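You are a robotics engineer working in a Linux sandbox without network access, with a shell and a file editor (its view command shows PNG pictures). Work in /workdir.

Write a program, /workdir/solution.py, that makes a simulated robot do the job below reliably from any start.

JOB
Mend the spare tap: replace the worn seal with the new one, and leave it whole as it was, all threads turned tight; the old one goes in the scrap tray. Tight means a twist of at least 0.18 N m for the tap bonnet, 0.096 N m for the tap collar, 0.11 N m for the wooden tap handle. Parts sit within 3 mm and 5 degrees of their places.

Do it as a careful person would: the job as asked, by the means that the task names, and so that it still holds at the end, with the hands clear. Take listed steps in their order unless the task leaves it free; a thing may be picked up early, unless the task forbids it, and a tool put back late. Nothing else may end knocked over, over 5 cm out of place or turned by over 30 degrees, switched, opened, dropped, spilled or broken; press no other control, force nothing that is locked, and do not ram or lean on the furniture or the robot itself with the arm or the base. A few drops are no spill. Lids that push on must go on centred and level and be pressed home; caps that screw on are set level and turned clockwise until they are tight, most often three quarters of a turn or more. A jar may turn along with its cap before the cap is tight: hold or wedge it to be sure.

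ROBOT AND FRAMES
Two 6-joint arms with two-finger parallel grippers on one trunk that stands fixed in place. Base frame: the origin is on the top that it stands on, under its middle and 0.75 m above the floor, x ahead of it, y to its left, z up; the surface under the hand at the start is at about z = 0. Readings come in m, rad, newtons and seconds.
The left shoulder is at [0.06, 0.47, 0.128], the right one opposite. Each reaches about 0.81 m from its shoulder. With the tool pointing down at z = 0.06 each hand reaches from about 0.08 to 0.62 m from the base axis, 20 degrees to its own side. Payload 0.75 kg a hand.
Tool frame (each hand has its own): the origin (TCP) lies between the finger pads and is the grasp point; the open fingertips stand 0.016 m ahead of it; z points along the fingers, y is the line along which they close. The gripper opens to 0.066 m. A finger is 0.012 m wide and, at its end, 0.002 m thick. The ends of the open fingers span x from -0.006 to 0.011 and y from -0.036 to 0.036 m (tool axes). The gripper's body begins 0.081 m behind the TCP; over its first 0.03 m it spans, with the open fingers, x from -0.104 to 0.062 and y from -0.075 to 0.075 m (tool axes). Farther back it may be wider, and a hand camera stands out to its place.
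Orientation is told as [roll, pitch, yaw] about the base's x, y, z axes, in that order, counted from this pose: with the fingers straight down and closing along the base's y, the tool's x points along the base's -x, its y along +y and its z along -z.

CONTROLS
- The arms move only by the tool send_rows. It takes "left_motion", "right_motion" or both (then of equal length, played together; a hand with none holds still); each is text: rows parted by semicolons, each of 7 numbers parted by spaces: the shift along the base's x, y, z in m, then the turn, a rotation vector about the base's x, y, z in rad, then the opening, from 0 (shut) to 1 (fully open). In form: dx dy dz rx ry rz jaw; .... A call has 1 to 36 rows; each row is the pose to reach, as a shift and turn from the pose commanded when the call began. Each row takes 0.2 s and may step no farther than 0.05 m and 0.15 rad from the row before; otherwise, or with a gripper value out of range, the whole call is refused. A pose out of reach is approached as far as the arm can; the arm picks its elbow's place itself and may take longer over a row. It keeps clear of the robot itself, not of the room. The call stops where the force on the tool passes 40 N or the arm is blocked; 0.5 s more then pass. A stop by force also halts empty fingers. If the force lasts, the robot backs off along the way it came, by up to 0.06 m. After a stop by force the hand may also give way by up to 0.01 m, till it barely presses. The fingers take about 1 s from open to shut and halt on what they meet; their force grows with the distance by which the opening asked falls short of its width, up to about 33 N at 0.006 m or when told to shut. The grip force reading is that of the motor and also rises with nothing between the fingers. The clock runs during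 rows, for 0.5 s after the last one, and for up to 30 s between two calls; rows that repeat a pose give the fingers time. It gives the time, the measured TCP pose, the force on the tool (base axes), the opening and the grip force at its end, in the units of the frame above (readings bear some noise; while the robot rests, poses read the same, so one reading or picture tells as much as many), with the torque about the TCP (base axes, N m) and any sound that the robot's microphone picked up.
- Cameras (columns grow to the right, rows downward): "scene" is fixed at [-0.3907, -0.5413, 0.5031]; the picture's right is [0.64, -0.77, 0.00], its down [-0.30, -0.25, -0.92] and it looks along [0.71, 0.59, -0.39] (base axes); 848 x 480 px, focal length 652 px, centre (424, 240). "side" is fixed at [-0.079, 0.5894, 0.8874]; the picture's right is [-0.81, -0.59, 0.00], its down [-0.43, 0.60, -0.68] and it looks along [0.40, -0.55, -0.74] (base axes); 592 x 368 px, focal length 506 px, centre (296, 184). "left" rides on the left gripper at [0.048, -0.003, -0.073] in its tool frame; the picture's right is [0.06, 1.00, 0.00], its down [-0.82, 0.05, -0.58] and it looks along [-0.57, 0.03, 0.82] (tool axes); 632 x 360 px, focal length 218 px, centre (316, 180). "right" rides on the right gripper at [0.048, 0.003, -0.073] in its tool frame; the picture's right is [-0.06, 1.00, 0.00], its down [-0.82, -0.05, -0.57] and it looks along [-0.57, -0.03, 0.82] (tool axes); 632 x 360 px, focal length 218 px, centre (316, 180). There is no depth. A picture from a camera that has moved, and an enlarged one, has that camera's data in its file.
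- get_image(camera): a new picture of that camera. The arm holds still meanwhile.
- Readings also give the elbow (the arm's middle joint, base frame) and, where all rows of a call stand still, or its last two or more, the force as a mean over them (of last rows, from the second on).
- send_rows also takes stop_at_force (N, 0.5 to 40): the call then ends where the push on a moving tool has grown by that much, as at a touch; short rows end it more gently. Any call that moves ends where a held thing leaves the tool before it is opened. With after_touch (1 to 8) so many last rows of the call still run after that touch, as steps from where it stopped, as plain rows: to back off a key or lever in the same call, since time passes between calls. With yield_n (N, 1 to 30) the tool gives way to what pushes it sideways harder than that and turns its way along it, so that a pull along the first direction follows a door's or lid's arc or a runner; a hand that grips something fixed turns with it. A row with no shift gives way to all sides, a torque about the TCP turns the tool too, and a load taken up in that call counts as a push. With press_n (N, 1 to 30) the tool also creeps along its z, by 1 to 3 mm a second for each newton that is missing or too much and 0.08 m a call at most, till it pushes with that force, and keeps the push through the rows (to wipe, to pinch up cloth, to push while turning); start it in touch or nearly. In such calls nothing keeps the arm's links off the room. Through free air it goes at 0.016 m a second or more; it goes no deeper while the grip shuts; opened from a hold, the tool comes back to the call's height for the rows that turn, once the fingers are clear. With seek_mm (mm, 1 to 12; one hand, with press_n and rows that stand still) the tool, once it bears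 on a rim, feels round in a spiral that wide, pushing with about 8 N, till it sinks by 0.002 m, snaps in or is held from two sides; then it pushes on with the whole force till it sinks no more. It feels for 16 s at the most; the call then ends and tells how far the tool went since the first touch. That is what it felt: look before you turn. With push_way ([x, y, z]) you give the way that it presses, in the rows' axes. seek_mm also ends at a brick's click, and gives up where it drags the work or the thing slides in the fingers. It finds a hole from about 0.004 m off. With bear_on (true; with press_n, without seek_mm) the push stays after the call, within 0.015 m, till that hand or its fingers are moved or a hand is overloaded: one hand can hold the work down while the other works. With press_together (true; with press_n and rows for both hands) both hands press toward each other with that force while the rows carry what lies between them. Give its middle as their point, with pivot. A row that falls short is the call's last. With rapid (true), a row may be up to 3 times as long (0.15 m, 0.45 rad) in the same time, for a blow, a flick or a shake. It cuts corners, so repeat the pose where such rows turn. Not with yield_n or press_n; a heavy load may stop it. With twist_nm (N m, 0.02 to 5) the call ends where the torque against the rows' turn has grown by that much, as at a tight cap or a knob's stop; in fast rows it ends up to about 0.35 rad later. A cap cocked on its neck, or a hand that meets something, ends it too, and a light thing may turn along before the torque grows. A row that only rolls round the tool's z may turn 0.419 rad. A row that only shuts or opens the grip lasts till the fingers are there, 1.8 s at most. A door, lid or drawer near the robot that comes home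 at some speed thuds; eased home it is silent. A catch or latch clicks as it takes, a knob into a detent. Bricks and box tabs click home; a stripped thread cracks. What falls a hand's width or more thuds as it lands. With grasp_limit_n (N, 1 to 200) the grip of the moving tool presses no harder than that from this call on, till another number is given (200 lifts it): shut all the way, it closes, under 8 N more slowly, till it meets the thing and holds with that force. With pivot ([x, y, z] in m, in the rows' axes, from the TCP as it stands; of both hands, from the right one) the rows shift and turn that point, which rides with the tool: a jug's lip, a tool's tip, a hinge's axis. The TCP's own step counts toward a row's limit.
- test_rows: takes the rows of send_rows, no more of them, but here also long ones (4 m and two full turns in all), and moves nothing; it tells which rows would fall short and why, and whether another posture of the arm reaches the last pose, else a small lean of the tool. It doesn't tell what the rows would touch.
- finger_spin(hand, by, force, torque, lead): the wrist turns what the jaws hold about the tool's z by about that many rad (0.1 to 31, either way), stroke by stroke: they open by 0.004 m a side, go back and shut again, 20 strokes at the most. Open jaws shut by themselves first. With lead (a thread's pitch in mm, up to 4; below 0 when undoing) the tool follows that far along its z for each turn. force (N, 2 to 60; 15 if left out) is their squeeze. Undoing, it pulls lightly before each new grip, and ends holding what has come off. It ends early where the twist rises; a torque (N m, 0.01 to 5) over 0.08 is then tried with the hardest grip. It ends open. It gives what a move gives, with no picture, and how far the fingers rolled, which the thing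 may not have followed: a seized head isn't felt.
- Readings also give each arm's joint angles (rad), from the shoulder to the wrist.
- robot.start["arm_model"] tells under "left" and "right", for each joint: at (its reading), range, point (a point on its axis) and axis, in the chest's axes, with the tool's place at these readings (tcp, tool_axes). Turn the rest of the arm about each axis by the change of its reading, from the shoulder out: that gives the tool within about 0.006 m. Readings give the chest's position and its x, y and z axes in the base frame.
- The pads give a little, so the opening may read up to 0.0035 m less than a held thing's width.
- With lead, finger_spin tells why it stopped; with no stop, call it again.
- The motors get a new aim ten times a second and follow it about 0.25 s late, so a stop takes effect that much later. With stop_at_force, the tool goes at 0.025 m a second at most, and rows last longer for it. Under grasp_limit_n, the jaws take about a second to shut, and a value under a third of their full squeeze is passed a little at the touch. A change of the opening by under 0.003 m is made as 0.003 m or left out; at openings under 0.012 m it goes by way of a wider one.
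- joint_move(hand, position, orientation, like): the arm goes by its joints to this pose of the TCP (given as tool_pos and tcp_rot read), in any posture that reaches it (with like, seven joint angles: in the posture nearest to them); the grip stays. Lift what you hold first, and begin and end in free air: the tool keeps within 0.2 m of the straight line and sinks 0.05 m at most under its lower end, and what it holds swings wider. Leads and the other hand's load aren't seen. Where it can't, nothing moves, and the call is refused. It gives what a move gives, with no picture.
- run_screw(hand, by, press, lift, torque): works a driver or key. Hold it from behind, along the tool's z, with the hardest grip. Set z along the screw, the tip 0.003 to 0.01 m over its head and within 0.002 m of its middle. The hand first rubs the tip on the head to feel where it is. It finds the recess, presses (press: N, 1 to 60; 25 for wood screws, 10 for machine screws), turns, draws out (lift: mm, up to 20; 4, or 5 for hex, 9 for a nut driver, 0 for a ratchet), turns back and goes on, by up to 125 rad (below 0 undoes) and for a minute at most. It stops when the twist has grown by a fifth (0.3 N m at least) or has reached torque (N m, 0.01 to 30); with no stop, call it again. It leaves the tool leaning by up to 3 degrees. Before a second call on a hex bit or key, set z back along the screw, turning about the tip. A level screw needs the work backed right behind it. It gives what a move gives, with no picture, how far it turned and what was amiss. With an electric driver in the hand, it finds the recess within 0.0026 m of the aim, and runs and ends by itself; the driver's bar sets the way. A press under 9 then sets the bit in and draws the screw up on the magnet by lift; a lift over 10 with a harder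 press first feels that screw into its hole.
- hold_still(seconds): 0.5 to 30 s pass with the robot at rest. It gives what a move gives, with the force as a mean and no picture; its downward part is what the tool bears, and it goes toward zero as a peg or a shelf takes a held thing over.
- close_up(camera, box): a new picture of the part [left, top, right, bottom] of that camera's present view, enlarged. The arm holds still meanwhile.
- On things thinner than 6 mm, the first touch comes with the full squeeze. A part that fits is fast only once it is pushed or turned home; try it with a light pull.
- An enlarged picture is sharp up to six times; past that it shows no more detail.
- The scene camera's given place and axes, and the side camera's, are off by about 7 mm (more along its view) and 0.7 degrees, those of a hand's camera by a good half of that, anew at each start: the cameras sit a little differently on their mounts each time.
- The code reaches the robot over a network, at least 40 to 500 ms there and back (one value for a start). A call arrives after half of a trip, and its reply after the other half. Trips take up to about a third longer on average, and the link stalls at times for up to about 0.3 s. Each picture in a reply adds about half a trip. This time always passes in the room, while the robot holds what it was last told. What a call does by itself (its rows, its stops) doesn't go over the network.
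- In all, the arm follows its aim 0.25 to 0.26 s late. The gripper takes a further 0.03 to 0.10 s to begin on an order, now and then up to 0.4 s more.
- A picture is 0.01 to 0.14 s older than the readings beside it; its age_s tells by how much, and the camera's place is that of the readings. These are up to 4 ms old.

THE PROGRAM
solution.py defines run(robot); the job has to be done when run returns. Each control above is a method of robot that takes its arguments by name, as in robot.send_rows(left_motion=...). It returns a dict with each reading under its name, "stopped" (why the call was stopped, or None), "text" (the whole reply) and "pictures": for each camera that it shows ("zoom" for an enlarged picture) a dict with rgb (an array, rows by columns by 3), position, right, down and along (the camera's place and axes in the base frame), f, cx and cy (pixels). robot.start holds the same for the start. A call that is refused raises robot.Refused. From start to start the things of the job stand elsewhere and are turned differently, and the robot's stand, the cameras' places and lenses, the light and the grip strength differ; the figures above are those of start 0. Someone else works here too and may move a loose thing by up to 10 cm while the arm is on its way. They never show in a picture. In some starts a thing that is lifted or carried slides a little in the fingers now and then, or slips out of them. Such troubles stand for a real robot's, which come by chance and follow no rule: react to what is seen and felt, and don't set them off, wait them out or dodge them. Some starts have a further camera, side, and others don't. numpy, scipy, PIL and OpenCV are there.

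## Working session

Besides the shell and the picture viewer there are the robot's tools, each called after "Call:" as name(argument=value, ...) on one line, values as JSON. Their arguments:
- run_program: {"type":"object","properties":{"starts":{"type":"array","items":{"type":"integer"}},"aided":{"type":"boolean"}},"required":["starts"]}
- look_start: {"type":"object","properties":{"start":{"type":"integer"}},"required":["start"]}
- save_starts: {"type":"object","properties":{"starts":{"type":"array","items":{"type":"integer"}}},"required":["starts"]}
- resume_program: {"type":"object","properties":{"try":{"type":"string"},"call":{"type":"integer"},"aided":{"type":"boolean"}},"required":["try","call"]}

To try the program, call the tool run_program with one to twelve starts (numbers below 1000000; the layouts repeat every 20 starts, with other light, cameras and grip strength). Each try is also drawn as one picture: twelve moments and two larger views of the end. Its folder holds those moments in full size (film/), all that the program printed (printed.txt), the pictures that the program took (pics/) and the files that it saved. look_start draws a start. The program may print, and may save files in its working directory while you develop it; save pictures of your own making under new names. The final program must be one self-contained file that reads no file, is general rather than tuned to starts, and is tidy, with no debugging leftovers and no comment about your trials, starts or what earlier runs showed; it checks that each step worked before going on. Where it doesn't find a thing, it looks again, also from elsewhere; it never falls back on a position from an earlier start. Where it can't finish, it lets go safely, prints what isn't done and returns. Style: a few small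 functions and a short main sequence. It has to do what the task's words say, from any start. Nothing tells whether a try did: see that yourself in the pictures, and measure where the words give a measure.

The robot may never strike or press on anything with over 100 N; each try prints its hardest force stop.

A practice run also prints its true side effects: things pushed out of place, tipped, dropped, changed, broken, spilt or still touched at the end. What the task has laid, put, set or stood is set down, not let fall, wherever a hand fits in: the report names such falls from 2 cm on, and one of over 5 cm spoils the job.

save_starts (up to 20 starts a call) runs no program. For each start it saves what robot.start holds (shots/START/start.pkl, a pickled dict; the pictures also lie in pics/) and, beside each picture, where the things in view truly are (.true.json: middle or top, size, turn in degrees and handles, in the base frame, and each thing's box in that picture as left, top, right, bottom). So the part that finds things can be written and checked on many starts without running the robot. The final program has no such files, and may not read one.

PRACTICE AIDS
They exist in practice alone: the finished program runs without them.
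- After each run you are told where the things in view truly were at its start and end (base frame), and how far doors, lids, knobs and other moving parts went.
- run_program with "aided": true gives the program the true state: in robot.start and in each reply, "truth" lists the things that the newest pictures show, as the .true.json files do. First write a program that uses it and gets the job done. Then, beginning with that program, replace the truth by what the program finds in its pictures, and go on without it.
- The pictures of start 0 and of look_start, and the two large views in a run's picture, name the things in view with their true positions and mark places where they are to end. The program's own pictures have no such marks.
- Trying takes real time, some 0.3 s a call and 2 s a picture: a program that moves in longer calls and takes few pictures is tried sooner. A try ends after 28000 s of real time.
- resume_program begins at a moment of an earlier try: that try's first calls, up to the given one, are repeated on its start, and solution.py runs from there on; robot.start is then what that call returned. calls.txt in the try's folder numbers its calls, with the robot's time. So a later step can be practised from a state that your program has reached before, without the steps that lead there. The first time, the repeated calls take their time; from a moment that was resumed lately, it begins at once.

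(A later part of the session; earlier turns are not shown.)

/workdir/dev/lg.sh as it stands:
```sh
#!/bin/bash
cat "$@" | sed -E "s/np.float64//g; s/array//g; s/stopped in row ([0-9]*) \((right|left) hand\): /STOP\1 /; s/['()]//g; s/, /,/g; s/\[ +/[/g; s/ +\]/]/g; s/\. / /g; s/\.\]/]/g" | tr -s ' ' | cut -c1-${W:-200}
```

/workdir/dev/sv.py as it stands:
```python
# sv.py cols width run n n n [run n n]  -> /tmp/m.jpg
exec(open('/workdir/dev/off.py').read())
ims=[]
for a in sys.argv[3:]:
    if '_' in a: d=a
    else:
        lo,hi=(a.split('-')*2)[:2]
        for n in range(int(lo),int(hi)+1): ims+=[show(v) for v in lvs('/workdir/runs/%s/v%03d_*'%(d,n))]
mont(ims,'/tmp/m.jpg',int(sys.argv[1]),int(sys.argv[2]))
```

Call:
run_program(starts=[120,121,122,123,125,127,128,129,134,138], aided=true)

```text
start 120: the program ran to its end; ended at 1606 s after 1399 calls; force stops 9, the hardest at 45 N; side effects: none; picture: runs/032_start120/film.png
truly, at the start (base frame, m): spare tap stand middle [0.217, -0.088, 0.076], turned -87.0 degrees; new seal middle [0.195, -0.315, 0.027], turned -108.0 degrees; tap bonnet middle [0.217, -0.088, 0.117], turned -87.0 degrees; tap collar middle [0.217, -0.088, 0.14], turned -87.0 degrees; wooden tap handle middle [0.217, -0.088, 0.193], turned -87.0 degrees; tap scrap top [0.232, 0.118, 0.004], turned -73.0 degrees; spare tap leaflet middle [0.49, -0.146, 0.133], turned -100.0 degrees; scrap tray middle [0.232, 0.118, 0.013], turned -73.0 degrees; seal board middle [0.195, -0.315, 0.017], turned -108.0 degrees
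truly, at the end (base frame, m): spare tap stand middle [0.217, -0.088, 0.076], turned -87.0 degrees; new seal middle [0.248, -0.541, 0.003], turned 22.0 degrees; friction washer middle [0.34, -0.546, 0.003], turned -168.0 degrees; tap bonnet middle [0.304, -0.41, 0.011], turned 121.0 degrees; tap collar middle [0.307, -0.481, 0.006], turned 106.0 degrees; wooden tap handle middle [0.46, -0.444, 0.047], turned 69.0 degrees; worn seal middle [0.231, 0.119, 0.007], turned -75.0 degrees; tap scrap top [0.232, 0.118, 0.004], turned -73.0 degrees; seal board middle [0.191, -0.322, 0.017], turned -109.0 degrees
handle: the fingers are empty
new seal: the fingers are empty
new seal: the force on the tool passed its limit at 41 N (the readings are from after the stop)
new seal: the force on the tool passed its limit at 41 N (the readings are from after the stop)
new seal: the force on the tool passed its limit at 40 N (the readings are from after the stop)
new seal: the force on the tool passed its limit at 42 N (the readings are from after the stop)
new seal: the force on the tool passed its limit at 43 N (the readings are from after the stop)
new seal: the force on the tool passed its limit at 42 N (the readings are from after the stop)
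new seal: the force on the tool passed its limit at 45 N (the readings are from after the stop)
new seal: the force on the tool passed its limit at 42 N (the readings are from after the stop)
new seal: the force on the tool passed its limit at 45 N (the readings are from after the stop)
Not done: mount the new seal; mount the washer; mount the bonnet; mount the collar; mount the handle

start 121: the program ran to its end; ended at 1567 s after 1293 calls; force stops 1, the hardest at 44 N; side effects: tap worn was dropped, not set down; picture: runs/032_start121/film.png
truly, at the start (base frame, m): spare tap stand middle [0.236, -0.078, 0.076], turned -50.0 degrees; new seal middle [0.248, -0.35, 0.027], turned -119.0 degrees; tap bonnet middle [0.236, -0.078, 0.117], turned -50.0 degrees; tap collar middle [0.236, -0.078, 0.14], turned -50.0 degrees; wooden tap handle middle [0.236, -0.078, 0.193], turned -50.0 degrees; tap scrap top [0.31, 0.179, 0.004], turned -93.0 degrees; scrap tray middle [0.31, 0.179, 0.013], turned -93.0 degrees; seal board middle [0.248, -0.35, 0.017], turned -119.0 degrees; spare tap leaflet middle [0.596, -0.097, 0.133], turned -99.0 degrees
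truly, at the end (base frame, m): 
handle: the fingers are empty
worn seal: the fingers are empty
worn seal: the force on the tool passed its limit at 44 N (the readings are from after the stop)
collar: the fingers are empty

start 122: the program ran to its end; ended at 2154 s after 1516 calls; force stops 0; side effects: none; picture: runs/032_start122/film.png
truly, at the start (base frame, m): spare tap stand middle [0.267, -0.079, 0.076], turned -142.0 degrees; new seal middle [0.248, -0.35, 0.027], turned -85.0 degrees; tap bonnet middle [0.267, -0.079, 0.117], turned -142.0 degrees; tap collar middle [0.267, -0.079, 0.14], turned -142.0 degrees; wooden tap handle middle [0.267, -0.079, 0.193], turned -142.0 degrees; tap scrap top [0.336, 0.186, 0.004], turned -94.0 degrees; scrap tray middle [0.336, 0.186, 0.013], turned -94.0 degrees; seal board middle [0.248, -0.35, 0.017], turned -85.0 degrees; spare tap leaflet middle [0.595, -0.159, 0.133], turned -96.0 degrees
truly, at the end (base frame, m): spare tap stand middle [0.265, -0.079, 0.076], turned -141.0 degrees; new seal middle [0.276, -0.172, 0.011], turned 101.0 degrees; friction washer middle [0.363, -0.393, 0.003], turned 169.0 degrees; tap bonnet middle [0.359, -0.466, 0.011], turned 98.0 degrees; tap collar middle [0.275, -0.482, 0.006], turned 50.0 degrees; wooden tap handle middle [0.49, -0.554, 0.047], turned 14.0 degrees; worn seal middle [0.335, 0.182, 0.007], turned -119.0 degrees; tap scrap top [0.336, 0.186, 0.004], turned -94.0 degrees; seal board middle [0.249, -0.35, 0.017], turned -85.0 degrees; scrap tray middle [0.336, 0.186, 0.013], turned -94.0 degrees
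handle: the fingers are empty
handle: the hand cannot get there
handle: not found
handle: not seen where it should be
collar: the fingers are empty
bonnet: the fingers are empty
new seal: the fingers are empty
new seal: something is in the way
new seal: the hand cannot get there
new seal: something is in the way
new seal: the hand cannot get there
new seal: the hand cannot get there
new seal: something is in the way
new seal: not seen where it should be
new seal: the hand cannot get there
new seal: the hand cannot get there
Not done: mount the new seal; mount the washer; mount the bonnet; mount the collar; mount the handle

start 123: the program ran to its end; ended at 1747 s after 1528 calls; force stops 0; side effects: tap bonnet was dropped, not set down; tap handle was dropped, not set down; picture: runs/032_start123/film.png
truly, at the start (base frame, m): spare tap stand middle [0.187, -0.081, 0.076], turned -109.0 degrees; new seal middle [0.182, -0.358, 0.027], turned -108.0 degrees; tap bonnet middle [0.187, -0.081, 0.117], turned -109.0 degrees; tap collar middle [0.187, -0.081, 0.14], turned -109.0 degrees; wooden tap handle middle [0.187, -0.081, 0.193], turned -109.0 degrees; tap scrap top [0.211, 0.135, 0.004], turned -69.0 degrees; scrap tray middle [0.211, 0.135, 0.013], turned -69.0 degrees; spare tap leaflet middle [0.497, -0.053, 0.133], turned -91.0 degrees; seal board middle [0.182, -0.358, 0.017], turned -108.0 degrees
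truly, at the end (base frame, m): spare tap stand middle [0.186, -0.081, 0.076], turned -108.0 degrees; new seal middle [0.186, -0.082, 0.115], turned -35.0 degrees; friction washer middle [0.186, -0.082, 0.121], turned 36.0 degrees; tap bonnet middle [0.186, -0.081, 0.117], turned 18.0 degrees; tap collar middle [0.186, -0.081, 0.14], turned -171.0 degrees; wooden tap handle middle [0.186, -0.081, 0.193], turned 176.0 degrees; worn seal middle [0.211, 0.136, 0.007], turned -96.0 degrees; tap scrap top [0.211, 0.135, 0.004], turned -69.0 degrees; seal board middle [0.182, -0.357, 0.017], turned -108.0 degrees
handle: the fingers are empty
handle: the arm was blocked (hand on something outside)
collar: the fingers are empty
bonnet: the fingers are empty
washer: the fingers are empty
new seal: the fingers are empty
handle: the fingers are empty

start 125: the program ran to its end; ended at 1858 s after 1301 calls; force stops 0; side effects: none; picture: runs/032_start125/film.png
truly, at the start (base frame, m): spare tap stand middle [0.201, -0.041, 0.076], turned -64.0 degrees; new seal middle [0.179, -0.232, 0.027], turned -56.0 degrees; tap bonnet middle [0.201, -0.041, 0.117], turned -64.0 degrees; tap collar middle [0.201, -0.041, 0.14], turned -64.0 degrees; wooden tap handle middle [0.201, -0.041, 0.193], turned -64.0 degrees; tap scrap top [0.227, 0.261, 0.004], turned -96.0 degrees; scrap tray middle [0.227, 0.261, 0.013], turned -96.0 degrees; spare tap leaflet middle [0.494, 0.072, 0.133], turned -99.0 degrees; seal board middle [0.179, -0.232, 0.017], turned -56.0 degrees
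truly, at the end (base frame, m): spare tap stand middle [0.2, -0.041, 0.076], turned -64.0 degrees; new seal middle [0.179, -0.232, 0.027], turned -56.0 degrees; friction washer middle [0.199, -0.041, 0.121], turned -66.0 degrees; tap bonnet middle [0.041, -0.05, 0.016], turned -38.0 degrees; tap collar middle [0.342, -0.389, 0.011], turned -76.0 degrees; wooden tap handle middle [0.493, -0.466, 0.047], turned 83.0 degrees; worn seal middle [0.199, -0.041, 0.115], turned -64.0 degrees; tap scrap top [0.227, 0.261, 0.004], turned -96.0 degrees; scrap tray middle [0.227, 0.261, 0.013], turned -96.0 degrees; seal board middle [0.179, -0.232, 0.017], turned -56.0 degrees
handle: the fingers are empty
collar: the fingers are empty
bonnet: the fingers are empty
bonnet: not seen where it should be
bonnet: not seen where it should be
bonnet: the hand cannot get there
bonnet: the hand cannot get there
bonnet: the hand cannot get there
bonnet: the hand cannot get there
bonnet: the hand cannot get there
bonnet: the hand cannot get there
bonnet: the hand cannot get there
Not done: park the bonnet; park the washer; scrap the worn seal; mount the new seal; mount the washer; mount the bonnet; mount the collar; mount the handle

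start 127: the program ran to its end; ended at 2106 s after 1387 calls; force stops 0; side effects: none; picture: runs/032_start127/film.png
truly, at the start (base frame, m): spare tap stand middle [0.142, -0.001, 0.076], turned -90.0 degrees; new seal middle [0.134, -0.312, 0.027], turned -64.0 degrees; tap bonnet middle [0.142, -0.001, 0.117], turned -90.0 degrees; tap collar middle [0.142, -0.001, 0.14], turned -90.0 degrees; wooden tap handle middle [0.142, -0.001, 0.193], turned -90.0 degrees; tap scrap top [0.209, 0.236, 0.004], turned -99.0 degrees; spare tap leaflet middle [0.439, -0.124, 0.133], turned -101.0 degrees; scrap tray middle [0.209, 0.236, 0.013], turned -99.0 degrees; seal board middle [0.134, -0.312, 0.017], turned -64.0 degrees
truly, at the end (base frame, m): spare tap stand middle [0.142, -0.001, 0.076], turned -90.0 degrees; new seal middle [0.142, -0.001, 0.115], turned 95.0 degrees; tap bonnet middle [0.142, -0.001, 0.117], turned -83.0 degrees; tap collar middle [0.142, -0.001, 0.14], turned -25.0 degrees; wooden tap handle middle [0.142, -0.001, 0.193], turned 44.0 degrees; worn seal middle [0.209, 0.239, 0.007], turned -68.0 degrees; tap scrap top [0.209, 0.236, 0.004], turned -99.0 degrees; seal board middle [0.134, -0.31, 0.017], turned -64.0 degrees; scrap tray middle [0.209, 0.236, 0.013], turned -99.0 degrees
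handle: the fingers are empty
handle: not seen where it should be
washer: the fingers are empty
washer: not seen where it should be
washer: the fingers are empty
bonnet: the fingers are empty

start 128: the program ran to its end; ended at 1830 s after 1204 calls; force stops 0; side effects: tap worn was dropped, not set down; picture: runs/032_start128/film.png
truly, at the start (base frame, m): spare tap stand middle [0.213, -0.068, 0.076], turned -142.0 degrees; new seal middle [0.234, -0.266, 0.027], turned -61.0 degrees; tap bonnet middle [0.213, -0.068, 0.117], turned -142.0 degrees; tap collar middle [0.213, -0.068, 0.14], turned -142.0 degrees; wooden tap handle middle [0.213, -0.068, 0.193], turned -142.0 degrees; tap scrap top [0.29, 0.241, 0.004], turned -103.0 degrees; seal board middle [0.234, -0.266, 0.017], turned -61.0 degrees; scrap tray middle [0.29, 0.241, 0.013], turned -103.0 degrees; spare tap leaflet middle [0.545, -0.105, 0.133], turned -78.0 degrees
truly, at the end (base frame, m): spare tap stand middle [0.213, -0.068, 0.076], turned -142.0 degrees; new seal middle [0.234, -0.266, 0.027], turned -61.0 degrees; friction washer middle [0.256, -0.484, 0.003], turned 143.0 degrees; tap bonnet middle [0.35, -0.388, 0.011], turned 115.0 degrees; tap collar middle [0.336, -0.469, 0.006], turned 144.0 degrees; wooden tap handle middle [0.502, -0.473, 0.047], turned -123.0 degrees; worn seal middle [0.495, 0.277, 0.003], turned 115.0 degrees; tap scrap top [0.29, 0.241, 0.004], turned -103.0 degrees; seal board middle [0.234, -0.266, 0.017], turned -61.0 degrees; scrap tray middle [0.29, 0.241, 0.013], turned -103.0 degrees
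handle: the fingers are empty
collar: the fingers are empty
bonnet: the fingers are empty
worn seal: the fingers are empty
worn seal: not found
worn seal: not found
worn seal: not found
worn seal: not found
worn seal: the hand cannot get there
worn seal: not found
worn seal: not found
worn seal: not found
worn seal: not found
Not done: scrap the worn seal; mount the new seal; mount the washer; mount the bonnet; mount the collar; mount the handle

start 129: the program ran to its end; ended at 1291 s after 955 calls; force stops 0; side effects: none; picture: runs/032_start129/film.png
truly, at the start (base frame, m): spare tap stand middle [0.209, -0.052, 0.076], turned -114.0 degrees; new seal middle [0.245, -0.299, 0.027], turned -106.0 degrees; tap bonnet middle [0.209, -0.052, 0.117], turned -114.0 degrees; tap collar middle [0.209, -0.052, 0.14], turned -114.0 degrees; wooden tap handle middle [0.209, -0.052, 0.193], turned -114.0 degrees; tap scrap top [0.311, 0.204, 0.004], turned -110.0 degrees; scrap tray middle [0.311, 0.204, 0.013], turned -110.0 degrees; spare tap leaflet middle [0.542, -0.006, 0.133], turned -94.0 degrees; seal board middle [0.245, -0.299, 0.017], turned -106.0 degrees
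truly, at the end (base frame, m): spare tap stand middle [0.207, -0.053, 0.076], turned -113.0 degrees; new seal middle [0.245, -0.299, 0.027], turned -106.0 degrees; friction washer middle [0.228, -0.061, 0.014], turned -162.0 degrees; tap bonnet middle [0.253, -0.479, 0.011], turned -128.0 degrees; tap collar middle [0.331, -0.468, 0.006], turned 107.0 degrees; wooden tap handle middle [0.49, -0.468, 0.047], turned 27.0 degrees; worn seal middle [0.207, -0.053, 0.115], turned -113.0 degrees; tap scrap top [0.311, 0.204, 0.004], turned -110.0 degrees; seal board middle [0.245, -0.299, 0.017], turned -106.0 degrees; scrap tray middle [0.311, 0.204, 0.013], turned -110.0 degrees
handle: the fingers are empty
bonnet: the fingers are empty
washer: the fingers are empty
washer: the hand cannot get there
washer: not found
washer: the hand cannot get there
washer: the hand cannot get there
washer: the hand cannot get there
washer: the hand cannot get there
washer: the hand cannot get there
washer: the hand cannot get there
washer: the hand cannot get there
Not done: park the washer; scrap the worn seal; mount the new seal; mount the washer; mount the bonnet; mount the collar; mount the handle

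start 134: the program ran to its end; ended at 609 s after 379 calls; force stops 0; side effects: none; picture: runs/032_start134/film.png
truly, at the start (base frame, m): spare tap stand middle [0.325, -0.018, 0.076], turned -145.0 degrees; new seal middle [0.298, -0.221, 0.027], turned -76.0 degrees; tap bonnet middle [0.325, -0.018, 0.117], turned -145.0 degrees; tap collar middle [0.325, -0.018, 0.14], turned -145.0 degrees; wooden tap handle middle [0.325, -0.018, 0.193], turned -145.0 degrees; tap scrap top [0.306, 0.22, 0.004], turned -106.0 degrees; scrap tray middle [0.306, 0.22, 0.013], turned -106.0 degrees; seal board middle [0.298, -0.221, 0.017], turned -76.0 degrees; spare tap leaflet middle [0.593, -0.049, 0.133], turned -82.0 degrees
truly, at the end (base frame, m): spare tap stand middle [0.325, -0.018, 0.076], turned -145.0 degrees; new seal middle [0.298, -0.221, 0.027], turned -76.0 degrees; tap bonnet middle [0.325, -0.018, 0.117], turned -145.0 degrees; tap collar middle [0.325, -0.018, 0.14], turned -145.0 degrees; wooden tap handle middle [0.325, -0.018, 0.193], turned -145.0 degrees; tap scrap top [0.306, 0.22, 0.004], turned -106.0 degrees; scrap tray middle [0.306, 0.22, 0.013], turned -106.0 degrees; seal board middle [0.298, -0.221, 0.017], turned -76.0 degrees
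handle: the hand cannot get there
handle: the hand cannot get there
handle: the hand cannot get there
handle: the hand cannot get there
handle: the hand cannot get there
handle: the hand cannot get there
handle: the hand cannot get there
handle: the hand cannot get there
handle: the hand cannot get there
handle: the hand cannot get there
Not done: park the handle; park the collar; park the bonnet; park the washer; scrap the worn seal; mount the new seal; mount the washer; mount the bonnet; mount the collar; mount the handle

start 138: the program ran to its end; ended at 2407 s after 1827 calls; force stops 0; side effects: tap handle was dropped, not set down; tap bonnet was dropped, not set down; picture: runs/032_start138/film.png
truly, at the start (base frame, m): spare tap stand middle [0.243, -0.142, 0.076], turned -69.0 degrees; new seal middle [0.269, -0.361, 0.027], turned -86.0 degrees; tap bonnet middle [0.243, -0.142, 0.117], turned -69.0 degrees; tap collar middle [0.243, -0.142, 0.14], turned -69.0 degrees; wooden tap handle middle [0.243, -0.142, 0.193], turned -69.0 degrees; tap scrap top [0.347, 0.106, 0.004], turned -63.0 degrees; seal board middle [0.269, -0.361, 0.017], turned -86.0 degrees; spare tap leaflet middle [0.591, -0.113, 0.133], turned -78.0 degrees
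truly, at the end (base frame, m): spare tap stand middle [0.243, -0.143, 0.076], turned -69.0 degrees; new seal middle [0.242, -0.143, 0.115], turned 48.0 degrees; tap bonnet middle [0.243, -0.143, 0.117], turned 22.0 degrees; tap collar middle [0.243, -0.143, 0.14], turned -6.0 degrees; wooden tap handle middle [0.243, -0.143, 0.193], turned 19.0 degrees; worn seal middle [0.345, 0.11, 0.007], turned -90.0 degrees; tap scrap top [0.347, 0.106, 0.004], turned -63.0 degrees; seal board middle [0.272, -0.339, 0.017], turned -86.0 degrees
handle: the fingers are empty
collar: the fingers are empty
bonnet: the fingers are empty
washer: the fingers are empty
washer: not found
washer: something is in the way
washer: something is in the way
worn seal: the fingers are empty
new seal: not found
bonnet: not seen where it should be
handle: the fingers are empty
```

```bash
cd /workdir; for s in 120 121 122 123 125 127 128 129 134 138; do echo "#### $s"; grep -E '^(!!|   stock)' runs/032_start$s/log.txt | awk '/FAULT/{f=1} f||/!!/' | sed -E "s/np.float64//; s/\(the readings.*\)//; s/stand \[/st[/" | awk '{k=substr($0,1,8); if(k=="   stock"){ s=$0; sub(/\[.*facing/,"f",s); if(s==last) next; last=s; print s} else print}' | cut -c1-130 | dev/lg.sh | head -34; done > /tmp/o.txt; head -c 14000 /tmp/o.txt
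```

```text
#### 120
!! FAULT [any,-0.012223322051092774] to tap 0.481 z 0.128
!! handle: the fingers are empty #131
 stock 4 f -90 st[217,-88,76] -87.0/0 handle [526,-544,13] 19.0/86
 stock 1 f -81 st[217,-88,76] -87.0/0 worn [217,-89,115] -86.0/0
!! FAULT [any,-0.02094520912366509] to tap 0.062 z 0.205
!! new seal: the fingers are empty #582
 stock 0 f -90 st[217,-88,76] -87.0/0 new [206,-256,11] 119.0/91
!! new seal: the force on the tool passed its limit at 41 N #652
 stock 0 f -84 st[217,-88,76] -87.0/0 new [206,-256,11] 120.0/90
!! new seal: the force on the tool passed its limit at 41 N #721
 stock 0 f -87 st[217,-88,76] -87.0/0 new [206,-256,11] 120.0/90
!! new seal: the force on the tool passed its limit at 40 N #805
 stock 0 f -90 st[217,-88,76] -87.0/0 new [206,-254,11] 127.0/90
!! new seal: the force on the tool passed its limit at 42 N #885
 stock 0 f -90 st[217,-88,76] -87.0/0 new [206,-253,11] 129.0/90
!! new seal: the force on the tool passed its limit at 43 N #1074
 stock 0 f -84 st[217,-88,76] -87.0/0 new [248,-545,3] 25.0/0
!! new seal: the force on the tool passed its limit at 42 N #1152
 stock 0 f -90 st[217,-88,76] -87.0/0 new [248,-545,3] 27.0/0
!! new seal: the force on the tool passed its limit at 45 N #1240
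 stock 0 f -90 st[217,-88,76] -87.0/0 new [249,-545,3] 26.0/0
!! new seal: the force on the tool passed its limit at 42 N #1318
 stock 0 f -90 st[217,-88,76] -87.0/0 new [248,-541,3] 24.0/0
!! new seal: the force on the tool passed its limit at 45 N #1394
!! Not done: mount the new seal; mount the washer; mount the bonnet; mount the collar; mount the handle #1394
#### 121
!! FAULT [any,-0.005403082050880654] to tap 0.474 z 0.169
!! handle: the fingers are empty #131
 stock 4 f -50 st[236,-78,76] -50.0/0 handle [498,-473,47] 16.0/0
 stock 1 f -50 st[236,-78,76] -50.0/0 worn [236,-78,115] -50.0/0
!! FAULT [any,-0.0266341040729564] to tap 0.270 z 0.174
!! worn seal: the fingers are empty #510
 stock 0 f -50 st[236,-78,76] -50.0/0 worn [305,187,187] -24.0/26
!! worn seal: the force on the tool passed its limit at 44 N #619
 stock 0 f -50 st[236,-78,76] -50.0/0 worn [303,213,7] 112.0/180
!! FAULT [any,-0.010826443644937372] to tap 0.405 z 0.176
!! collar: the fingers are empty #1044
 stock 3 f -50 st[236,-78,76] -50.0/0 collar [263,-482,6] 174.0/0
#### 122
!! FAULT [near,0.04987752935989613] to tap 0.057 z 0.207
!! handle: the fingers are empty #122
 stock 4 f -143 st[267,-79,76] -142.0/0 handle [249,-107,24] -34.0/86
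!! handle: the hand cannot get there #182
 stock 4 f -135 st[267,-79,76] -142.0/0 handle [249,-107,24] -34.0/86
!! handle: not found #242
 stock 4 f -143 st[267,-79,76] -142.0/0 handle [249,-107,24] -34.0/86
!! handle: not seen where it should be #351
 stock 4 f -143 st[267,-79,76] -142.0/0 handle [480,-461,13] 64.0/86
!! FAULT [any,-0.007704221969496151] to tap 0.404 z 0.176
!! collar: the fingers are empty #525
 stock 3 f -143 st[265,-79,76] -141.0/0 collar [358,-471,11] 113.0/90
!! FAULT [near,0.10109813858625707] to tap 0.109 z 0.203
!! bonnet: the fingers are empty #692
 stock 2 f -143 st[265,-79,76] -141.0/0 bonnet [59,-303,11] 131.0/0
 stock 1 f -143 st[265,-79,76] -141.0/0 worn [265,-79,115] -141.0/0
!! FAULT [any,-0.002390704787941296] to tap 0.063 z 0.205
!! new seal: the fingers are empty #969
 stock 0 f -143 st[265,-79,76] -141.0/0 new [275,-173,11] 109.0/52
!! new seal: something is in the way #1051
 stock 0 f -141 st[265,-79,76] -141.0/0 new [275,-172,11] 106.0/53
!! new seal: the hand cannot get there #1097
!! new seal: something is in the way #1177
 stock 0 f -143 st[265,-79,76] -141.0/0 new [275,-172,11] 104.0/54
!! new seal: the hand cannot get there #1224
!! new seal: the hand cannot get there #1268
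 stock 0 f -135 st[265,-79,76] -141.0/0 new [275,-172,11] 104.0/54
!! new seal: something is in the way #1332
 stock 0 f -143 st[265,-79,76] -141.0/0 new [276,-172,11] 101.0/54
!! new seal: not seen where it should be #1406
!! new seal: the hand cannot get there #1452
!! new seal: the hand cannot get there #1512
!! Not done: mount the new seal; mount the washer; mount the bonnet; mount the collar; mount the handle #1512
#### 123
!! FAULT [near,0.0789860501800668] to tap 0.081 z 0.206
!! handle: the fingers are empty #130
 stock 4 f -112 st[187,-81,76] -109.0/0 handle [138,-171,18] -53.0/97
!! handle: the arm was blocked hand on something outside #211
 stock 4 f -112 st[187,-81,76] -109.0/0 handle [500,-468,47] 18.0/0
!! FAULT [near,0.049834072895451595] to tap 0.054 z 0.206
!! collar: the fingers are empty #384
 stock 3 f -112 st[186,-81,76] -109.0/0 collar [150,-248,11] 85.0/90
!! FAULT [near,0.032404870677160226] to tap 0.055 z 0.207
!! bonnet: the fingers are empty #553
 stock 2 f -112 st[186,-81,76] -108.0/0 bonnet [192,-129,22] -164.0/0
!! FAULT [any,-0.01905730995885851] to tap 0.479 z 0.057
!! washer: the fingers are empty #681
 stock 1 f -112 st[186,-81,76] -108.0/0 washer [288,-553,3] 160.0/0
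 stock 1 f -112 st[186,-81,76] -108.0/0 worn [186,-82,115] -108.0/0
!! FAULT [near,0.08389817117350501] to tap 0.066 z 0.205
!! new seal: the fingers are empty #897
 stock 0 f -112 st[186,-81,76] -108.0/0 new [108,-192,3] -170.0/0
!! FAULT [any,-0.015540276099348618] to tap 0.289 z 0.217
!! handle: the fingers are empty #1336
 stock 4 f -109 st[186,-81,76] -108.0/0 handle [269,-351,13] -24.0/86
#### 125
!! FAULT [near,0.1188188794486279] to tap 0.119 z 0.207
!! handle: the fingers are empty #151
 stock 4 f -64 st[200,-41,76] -64.0/0 handle [244,-162,13] -151.0/86
!! FAULT [any,-0.014482441683037826] to tap 0.446 z 0.057
!! collar: the fingers are empty #338
 stock 3 f -64 st[200,-41,76] -64.0/0 collar [334,-477,6] -177.0/180
!! FAULT [near,0.041056841489485296] to tap 0.060 z 0.208
!! bonnet: the fingers are empty #519
 stock 2 f -64 st[200,-41,76] -64.0/0 bonnet [41,-50,16] -38.0/90
!! bonnet: not seen where it should be #588
 stock 2 f -58 st[200,-41,76] -64.0/0 bonnet [41,-50,16] -38.0/90
!! bonnet: not seen where it should be #658
 stock 2 f -64 st[200,-41,76] -64.0/0 bonnet [41,-50,16] -38.0/90
!! bonnet: the hand cannot get there #752
!! bonnet: the hand cannot get there #842
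 stock 2 f -61 st[200,-41,76] -64.0/0 bonnet [41,-50,16] -38.0/90
!! bonnet: the hand cannot get there #932
 stock 2 f -58 st[200,-41,76] -64.0/0 bonnet [41,-50,16] -38.0/90
!! bonnet: the hand cannot get there #1023
 stock 2 f -67 st[200,-41,76] -64.0/0 bonnet [41,-50,16] -38.0/90
!! bonnet: the hand cannot get there #1115
 stock 2 f -64 st[200,-41,76] -64.0/0 bonnet [41,-50,16] -38.0/90
!! bonnet: the hand cannot get there #1206
!! bonnet: the hand cannot get there #1297
!! Not done: park the bonnet; park the washer; scrap the worn seal; mount the new seal; mount the washer; mount the bonnet; mount 
#### 127
!! FAULT [near,0.032438538529145605] to tap 0.033 z 0.202
!! handle: the fingers are empty #132
 stock 4 f -95 st[142,-1,76] -90.0/0 handle [130,-23,24] -13.0/86
!! handle: not seen where it should be #222
 stock 4 f -84 st[142,-1,76] -90.0/0 handle [500,-469,13] 70.0/86
!! FAULT [any,-0.01982370370376826] to tap 0.449 z 0.116
!! washer: the fingers are empty #532
 stock 1 f -98 st[142,-1,76] -90.0/0 washer [293,-424,193] -159.0/1
!! washer: not seen where it should be #595
 stock 1 f -84 st[142,-1,76] -90.0/0 washer [299,-396,3] 120.0/180
 stock 1 f -84 st[142,-1,76] -90.0/0 worn [142,-2,115] -91.0/0
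!! FAULT [any,-0.013231925245961531] to tap 0.207 z 0.205
!! washer: the fingers are empty #882
 stock 1 f -95 st[142,-1,76] -90.0/0 washer [29,-211,3] -104.0/0
!! FAULT [near,0.12723175035246115] to tap 0.123 z 0.205
!! bonnet: the fingers are empty #1027
 stock 2 f -95 st[142,-1,76] -90.0/0 bonnet [101,-147,11] 174.0/0
#### 128
!! FAULT [near,0.10512267762901098] to tap 0.121 z 0.207
!! handle: the fingers are empty #125
 stock 4 f -143 st[213,-68,76] -142.0/0 handle [88,-206,13] -63.0/86
!! FAULT [near,0.05758711490374105] to tap 0.062 z 0.201
!! collar: the fingers are empty #286
 stock 3 f -143 st[213,-68,76] -142.0/0 collar [190,-112,17] 146.0/0
!! FAULT [any,-0.0026539074693819886] to tap 0.288 z 0.210
!! bonnet: the fingers are empty #458
 stock 2 f -138 st[213,-68,76] -142.0/0 bonnet [197,-335,11] 120.0/0
 stock 1 f -143 st[213,-68,76] -142.0/0 worn [212,-68,115] -142.0/0
!! FAULT [near,0.04770638275033634] to tap 0.062 z 0.204
!! worn seal: the fingers are empty #659
 stock 0 f -146 st[213,-68,76] -142.0/0 worn [495,277,3] 115.0/180
!! worn seal: not found #719
 stock 0 f -143 st[213,-68,76] -142.0/0 worn [495,277,3] 115.0/180
!! worn seal: not found #779
!! worn seal: not found #839
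 stock 0 f -146 st[213,-68,76] -142.0/0 worn [495,277,3] 115.0/180
!! worn seal: not found #899
 stock 0 f -143 st[213,-68,76] -142.0/0 worn [495,277,3] 115.0/180
!! worn seal: the hand cannot get there #959
!! worn seal: not found #1019
!! worn seal: not found #1079
!! worn seal: not found #1139
 stock 0 f -146 st[213,-68,76] -142.0/0 worn [495,277,3] 115.0/180
!! worn seal: not found #1200
!! Not done: scrap the worn seal; mount the new seal; mount the washer; mount the bonnet; mount the collar; mount the handle #1200
#### 129
!! FAULT [near,0.09179140062176222] to tap 0.115 z 0.207
!! handle: the fingers are empty #133
 stock 4 f -121 st[209,-52,76] -114.0/0 handle [158,-174,13] -23.0/86
!! FAULT [near,0.0999942010562482] to tap 0.113 z 0.205
!! bonnet: the fingers are empty #394
 stock 2 f -121 st[207,-53,76] -113.0/0 bonnet [152,-257,11] -94.0/0
!! FAULT [near,0.04502303704646655] to tap 0.051 z 0.205
!! washer: the fingers are empty #516
 stock 1 f -112 st[207,-53,76] -113.0/0 washer [228,-61,14] -162.0/0
!! washer: the hand cannot get there #560
 stock 1 f -106 st[207,-53,76] -113.0/0 washer [228,-61,14] -162.0/0
!! washer: not found #620
 stock 1 f -115 st[207,-53,76] -113.0/0 washer [228,-61,14] -162.0/0
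!! washer: the hand cannot get there #664
 stock 1 f -109 st[207,-53,76] -113.0/0 washer [228,-61,14] -162.0/0
!! washer: the hand cannot get there #709
 stock 1 f -115 st[207,-53,76] -113.0/0 washer [228,-61,14] -162.0/0
!! washer: the hand cannot get there #754
 stock 1 f -103 st[207,-53,76] -113.0/0 washer [228,-61,14] -162.0/0
!! washer: the hand cannot get there #815
 stock 1 f -115 st[207,-53,76] -113.0/0 washer [228,-61,14] -162.0/0
!! washer: the hand cannot get there #860
 stock 1 f -118 st[207,-53,76] -113.0/0 washer [228,-61,14] -162.0/0
!! washer: the hand cannot get there #906
 stock 1 f -121 st[207,-53,76] -113.0/0 washer [228,-61,14] -162.0/0
!! washer: the hand cannot get there #951
!! Not done: park the washer; scrap the worn seal; mount the new seal; mount the washer; mount the bonnet; mount the collar; mount
#### 134
!! handle: the hand cannot get there #42
!! handle: the hand cannot get there #79
!! handle: the hand cannot get there #116
!! handle: the hand cannot get there #153
!! handle: the hand cannot get there #190
!! handle: the hand cannot get there #227
!! handle: the hand cannot get there #264
!! handle: the hand cannot get there #301
!! handle: the hand cannot get there #338
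!! handle: the hand cannot get there #375
!! Not done: park the handle; park the collar; park the bonnet; park the washer; scrap the worn seal; mount the new seal; mount th
#### 138
!! FAULT [any,-0.013311950138261214] to tap 0.163 z 0.208
!! handle: the fingers are empty #124
 stock 4 f -70 st[243,-142,76] -69.0/0 handle [196,-284,47] 30.0/0
!! FAULT [any,-0.02003476939525712] to tap 0.346 z 0.147
!! collar: the fingers are empty #275
 stock 3 f -70 st[243,-142,76] -69.0/0 collar [339,-476,6] 147.0/0
!! FAULT [near,0.08499756321609139] to tap 0.105 z 0.206
!! bonnet: the fingers are empty #436
 stock 2 f -70 st[243,-143,76] -69.0/0 bonnet [197,-221,22] -157.0/0
!! FAULT [any,-0.017056075382004945] to tap 0.229 z 0.208
!! washer: the fingers are empty #561
 stock 1 f -70 st[243,-143,76] -69.0/0 washer [244,-370,11] 138.0/180
!! washer: not found #621
 stock 1 f -64 st[243,-143,76] -69.0/0 washer [244,-370,11] 138.0/180
!! washer: something is in the way #680
 stock 1 f -70 st[243,-143,76] -69.0/0 washer [245,-370,11] 138.0/180
!! washer: something is in the way #742
 stock 1 f -67 st[243,-143,76] -69.0/0 washer [247,-369,11] 138.0/180
 stock 1 f -81 st[243,-143,76] -69.0/0 worn [243,-143,115] -69.0/0
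!! FAULT [near,0.12569991587250692] to tap 0.132 z 0.206
!! worn seal: the fingers are empty #933
 stock 0 f -67 st[243,-143,76] -69.0/0 worn [243,-143,115] -69.0/0
!! new seal: not found #1128
 stock 0 f -70 st[243,-143,76] -69.0/0 new [273,-339,27] -124.0/0
!! bonnet: not seen where it should be #1309
 stock 2 f -70 st[243,-143,76] -69.0/0 bonnet [395,-456,11] 130.0/0
!! FAULT [near,0.1169829328324744] to tap 0.109 z 0.212
!! handle: the fingers are empty #1608
 stock 4 f -73 st[243,-143,76] -69.0/0 handle [117,-255,13] 88.0/86
```

```bash
cd /workdir; W=175 dev/lg.sh runs/032_start120/log.txt > /tmp/l.txt; grep -n "^!! new" /tmp/l.txt | cut -c1-60; n=$(grep -n "#652" /tmp/l.txt | head -1 | cut -d: -f1); sed -n "$((n-32)),$((n))p" /tmp/l.txt | grep -v "stance"; echo ....; n=$(grep -n "#1152" /tmp/l.txt | head -1 | cut -d: -f1); sed -n "$((n-30)),$((n))p" /tmp/l.txt
```

```text
561:!! new seal: the fingers are empty #582
642:!! new seal: the force on the tool passed its limit at 4
722:!! new seal: the force on the tool passed its limit at 4
817:!! new seal: the force on the tool passed its limit at 4
908:!! new seal: the force on the tool passed its limit at 4
1106:!! new seal: the force on the tool passed its limit at 
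1170:!! new seal: the force on the tool passed its limit at 
1244:!! new seal: the force on the tool passed its limit at 
1308:!! new seal: the force on the tool passed its limit at 
1370:!! new seal: the force on the tool passed its limit at 
 grip<approach<pick #629 p [133.5 -286.2 307.7] t [11 3.4] gap 42.0 F [-0.5 0.7 1.1] T -0.02 q6 0.39 
 follow<travel<approach #630 p [247.4 -180.8 201.9] t [-19.7 -11.2] gap 42.0 F [-3 -3.8 -1.3] T -0.02 q6 0.50 
 follow<travel<approach #631 p [250.6 -177 184.8] t [-19.3 -10.3] gap 42.0 F [0.6 0.5 1.8] T 0.0 q6 0.49 
 follow<travel<approach #632 p [208.1 -205 68] t [-19.7 -10.7] gap 42.0 F [1.3 1.6 0.5] T -0.01 q6 0.46 
 fit v187 approach [202.1 -255.7 9.6] d [-0.2 0.2 -0] s 0.89 tool [3.7 -41.2 64.4] 
 approach<pick<pick #635 p [220.7 -242.2 50] t [-20.3 -11.1] gap 42.0 F [1.9 3.5 -1.5] T 0.0 q6 0.36 
 fit v189 approach [202.1 -255.9 9.2] d [-0 -0.2 -0.4] s 0.84 tool [4.2 -2.9 46.2] 
 settle<approach<pick #637 p [222.6 -244.3 51.5] t [-19.9 -11.3] gap 42.0 F [0.9 1 -2.1] T -0.04 q6 0.35 
 settle<approach<pick #638 p [224.4 -244.1 53.9] t [-19.9 -11] gap 42.0 F [-1.7 -1.5 -1.3] T -0.01 q6 0.36 
 slide<approach<pick #639 p [225.4 -244.4 51] t [-19.6 -10.4] gap 42.0 F [0.7 1.9 0.7] T 0.01 q6 0.35 
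 slide<approach<pick #640 p [221.5 -244.6 47.4] t [-19.6 -10.7] gap 42.0 F [1.1 -0.5 1.8] T 0.02 q6 0.35 
 slide<approach<pick #641 p [220.1 -246.5 41.4] t [-19.6 -10.7] gap 42.0 F [0.6 0.2 1.2] T 0.0 q6 0.35 
 slide<approach<pick #642 p [218.4 -247.8 35.8] t [-19.5 -10.8] gap 42.0 F [0.6 0.3 2.3] T 0.02 q6 0.35 
 slide<approach<pick #643 p [215.5 -248.9 30.9] t [-19.9 -10.4] gap 42.0 F [0.4 0.6 1.9] T 0.02 q6 0.35 
 slide<approach<pick #644 p [213.3 -249.1 25.6] t [-19.5 -10.4] gap 42.0 F [1.3 1.1 2] T -0.01 q6 0.35 
 slide<approach<pick #645 p [211.5 -250.6 21.5] t [-19.4 -10.5] gap 42.0 F [1.9 0.2 5.2] T 0.01 q6 0.35 
 slide<approach<pick #646 p [211.5 -250.6 21.1] t [-19.6 -10.7] gap 42.0 F [1.2 -0.4 12.8] T 0.03 q6 0.35 
 slide<approach<pick #647 p [211.5 -250.6 21] t [-19.6 -10.7] gap 41.8 F [0.1 0.6 16.8] T 0.04 q6 0.35 
 slide<approach<pick #648 p [211.5 -250.6 21] t [-19.6 -10.7] gap 41.8 F [1.3 1.5 19.9] T 0.07 q6 0.35 
 grip<clasp<pick #649 p [213.5 -253.9 20.6] t [-19.8 -10.8] gap 33.4 F [0 -2.9 23] T 0.05 q6 0.36 
 settle<centre<clasp #650 p [213.3 -253.9 20.8] t [-19.2 -10.2] gap 33.7 F [2.8 -3.3 22.8] T 0.0 q6 0.36 
 settle<centre<clasp #651 p [213.2 -253.7 20.8] t [-19.2 -10.2] gap 34.1 F [0.5 -9.4 33.1] T 0.04 q6 0.36 
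 settle<centre<clasp #652 p [213.5 -253.9 20.9] t [-19.6 -10.7] gap 33.0 F [0.5 -0.7 7.6] T 0.0 q6 0.36 STOP1 the force on the tool passed its limit 
....
 grip<approach<pick #1121 p [228.9 -576.1 309.4] t [-0.2 8.3] gap 42.0 F [1 -1.2 -0.7] T 0.02 q6 -0.22 
 follow<travel<approach #1122 p [272.5 -600 208.9] t [0.5 -0.4] gap 42.0 F [0.6 -0.2 2.4] T 0.03 q6 0.09 
 follow<travel<approach #1123 p [274.5 -599.2 203.7] t [-0.1 -0.4] gap 42.0 F [-0.7 0.1 1.8] T 0.04 q6 0.07 
 follow<travel<approach #1124 p [204.9 -557.5 204.2] t [-0.7 0.7] gap 42.0 F [2.2 -0.2 0.9] T -0.04 q6 0.88 
 follow<travel<approach #1125 p [202.7 -554.2 72.8] t [0 -0.1] gap 42.0 F [-0.9 -0.4 0.7] T 0.01 q6 0.93 
 follow<travel<approach #1126 p [202.7 -554.9 69.7] t [0.1 -0.2] gap 42.0 F [0.1 0.3 0.7] T 0.02 q6 0.91 
 fit v459 approach [247.3 -544 -2.7] d [0.2 -0.1 -0.9] s 0.80 tool [2.1 46 71.9] 
 approach<pick<pick #1129 p [240.5 -546.1 52.1] t [-1 0.3] gap 42.0 F [-2.7 1.9 -0.2] T 0.02 q6 1.05 
 fit v461 approach [247.1 -543.7 -1.9] d [-0.2 0.3 0.8] s 0.74 tool [0.4 7.1 53.4] 
 settle<approach<pick #1131 p [247.3 -548.4 54.7] t [0 -0.2] gap 42.0 F [-1.1 0.3 -1.1] T 0.03 q6 1.05 
 slide<approach<pick #1132 p [249.8 -547.9 50.9] t [0.1 0] gap 42.0 F [0.3 0.4 1.4] T 0.0 q6 1.05 
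 slide<approach<pick #1133 p [247.4 -547.2 46.2] t [0.2 0] gap 42.0 F [-0.3 0.3 2.3] T 0.02 q6 1.05 
 slide<approach<pick #1134 p [247.5 -546.8 39.8] t [0.2 -0] gap 42.0 F [0.1 -0.5 1.7] T 0.06 q6 1.05 
 slide<approach<pick #1135 p [248.2 -547 34.4] t [0.1 -0] gap 42.0 F [0.7 -1.2 2.6] T 0.01 q6 1.05 
 slide<approach<pick #1136 p [247.1 -546.3 28.5] t [-0 -0] gap 42.0 F [0.9 -0.5 2.1] T 0.01 q6 1.05 
 slide<approach<pick #1137 p [247.8 -546.7 23.4] t [0.1 -0] gap 42.0 F [0.8 0.2 1.8] T -0.01 q6 1.05 
 slide<approach<pick #1138 p [247.8 -546.8 19.2] t [0.1 -0] gap 42.0 F [1 -0.4 2.4] T -0.02 q6 1.05 
 slide<approach<pick #1139 p [247.4 -546.5 17.3] t [0.1 -0] gap 42.0 F [0.5 0.3 1.8] T -0.03 q6 1.05 
 grip<clasp<pick #1140 p [246.9 -546.4 16.6] t [-0.2 0.1] gap 31.9 F [-0.7 -0.1 1.1] T 0.01 q6 1.05 
 settle<centre<clasp #1141 p [247.4 -546.8 16.5] t [0 0] gap 31.9 F [1.4 0 0.9] T -0.01 q6 1.05 
 fit v462 centre [247.1 -543.6 -1.9] d [-0 0.1 0] s 0.73 tool [3 0.1 18.1] 
 grip<clasp<pick #1143 p [247.3 -546.9 16.5] t [-0 -0.2] gap 15.6 F [0.4 -1.2 3.3] T -0.04 q6 1.06 
 grip<clasp<pick #1144 p [247.3 -546.6 16.4] t [0.1 0] gap 32.6 F [0.1 1.1 0.8] T 0.0 q6 1.05 
 settle<centre<clasp #1145 p [247.8 -547.3 14.8] t [0.1 -0] gap 32.6 F [0.2 -0.1 1.8] T -0.01 q6 1.05 
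 fit v463 centre [247 -544.2 -3.4] d [-0 -0.6 0] s 0.73 tool [2.8 -0.4 17.9] 
 grip<clasp<pick #1147 p [247.4 -547.2 14.4] t [-0.2 -0.1] gap 15.6 F [0.7 -0.5 0] T -0.03 q6 1.06 
 grip<clasp<pick #1148 p [247.3 -547 14.3] t [-0.3 -0.1] gap 32.6 F [0.3 0 0] T 0.01 q6 1.06 
 settle<centre<clasp #1149 p [247.4 -546.9 14.3] t [0.3 -0.3] gap 33.0 F [-0.4 1.4 10.1] T 0.0 q6 1.06 
 settle<centre<clasp #1150 p [247.5 -547 14.2] t [0.4 0.1] gap 33.4 F [-8.7 5.3 21.9] T -0.08 q6 1.05 
 settle<centre<clasp #1151 p [247.5 -547 14.1] t [0.4 0.1] gap 33.4 F [-10.6 5.8 28.3] T -0.07 q6 1.05 
 settle<centre<clasp #1152 p [247.6 -547 14.2] t [0.1 -0.1] gap 33.2 F [-2.9 1 8.8] T 0.03 q6 1.06 STOP1 the force on the tool passed its limit 
```

```bash
cd /workdir; for s in 120 121 122 123 127 138; do echo "## $s"; awk '/^== /{st=$2} st~/seal/ && /grip<clasp/ {g=$0; sub(/.*#/,"#",g); print st,g}' runs/032_start$s/log.txt | dev/lg.sh | awk '{for(i=1;i<=NF;i++) if($i=="gap" && $(i+1)<26) print $1,$2,$4,$5,$6,"gap",$(i+1)}'; done; python3 dev/sv.py 3 560 032_start120 461-463 187-189
```

```text
## 120
scrap_seal #506 [221.2 -87.3 131.5] gap 21.6
mount_seal #572 [196.5 -311.7 38.9] gap 21.8
mount_seal #957 [212.4 -246 15.9] gap 16.3
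mount_seal #974 [216.2 -250.3 14.6] gap 16.3
mount_seal #1003 [212.4 -249.4 12.8] gap 16.5
mount_seal #1051 [250 -544.3 14.8] gap 16.1
mount_seal #1058 [252.6 -545.8 14.5] gap 16.1
mount_seal #1143 [247.3 -546.9 16.5] gap 15.6
mount_seal #1147 [247.4 -547.2 14.4] gap 15.6
mount_seal #1222 [249.6 -540.2 14.1] gap 15.8
mount_seal #1309 [250.7 -542.4 15.7] gap 16.1
mount_seal #1314 [251.3 -537.9 13.9] gap 16.5
mount_seal #1385 [248.8 -542.5 14.4] gap 15.8
mount_seal #1389 [249.4 -542.8 14.3] gap 16.1
## 121
scrap_seal #486 [227.7 -81.7 129.5] gap 21.8
scrap_seal #579 [290.8 200.8 19.2] gap 17.2
scrap_seal #599 [295.7 202.8 19] gap 17.2
scrap_seal #696 [296.3 205 21.2] gap 16.6
scrap_seal #708 [294.4 203.9 19] gap 16.6
scrap_seal #733 [290.8 193.2 18.9] gap 16.9
mount_seal #792 [253.1 -348.2 40.5] gap 21.3
## 122
scrap_seal #892 [253.6 -80.2 136.1] gap 20.9
mount_seal #959 [245.6 -346.3 41.2] gap 21.5
## 123
scrap_seal #822 [201.9 -83.5 129.6] gap 21.1
mount_seal #888 [185.2 -355.6 43.2] gap 21.2
mount_seal #960 [110.3 -189.4 19.3] gap 16.7
mount_seal #967 [110.3 -187.3 17.7] gap 16.7
mount_seal #978 [112.8 -188.3 16.2] gap 17.0
## 127
scrap_seal #737 [138.7 -9.3 126.4] gap 21.6
mount_seal #802 [137.5 -305.7 40.6] gap 21.8
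## 138
scrap_seal #912 [233 -142.1 132.9] gap 21.2
scrap_seal #1017 [230.7 -66.7 32.2] gap 16.8
scrap_seal #1030 [230.3 -69.1 32.2] gap 16.8
scrap_seal #1068 [227.3 -72 31.9] gap 17.4
mount_seal #1192 [281.3 -334.2 44.1] gap 21.7
```

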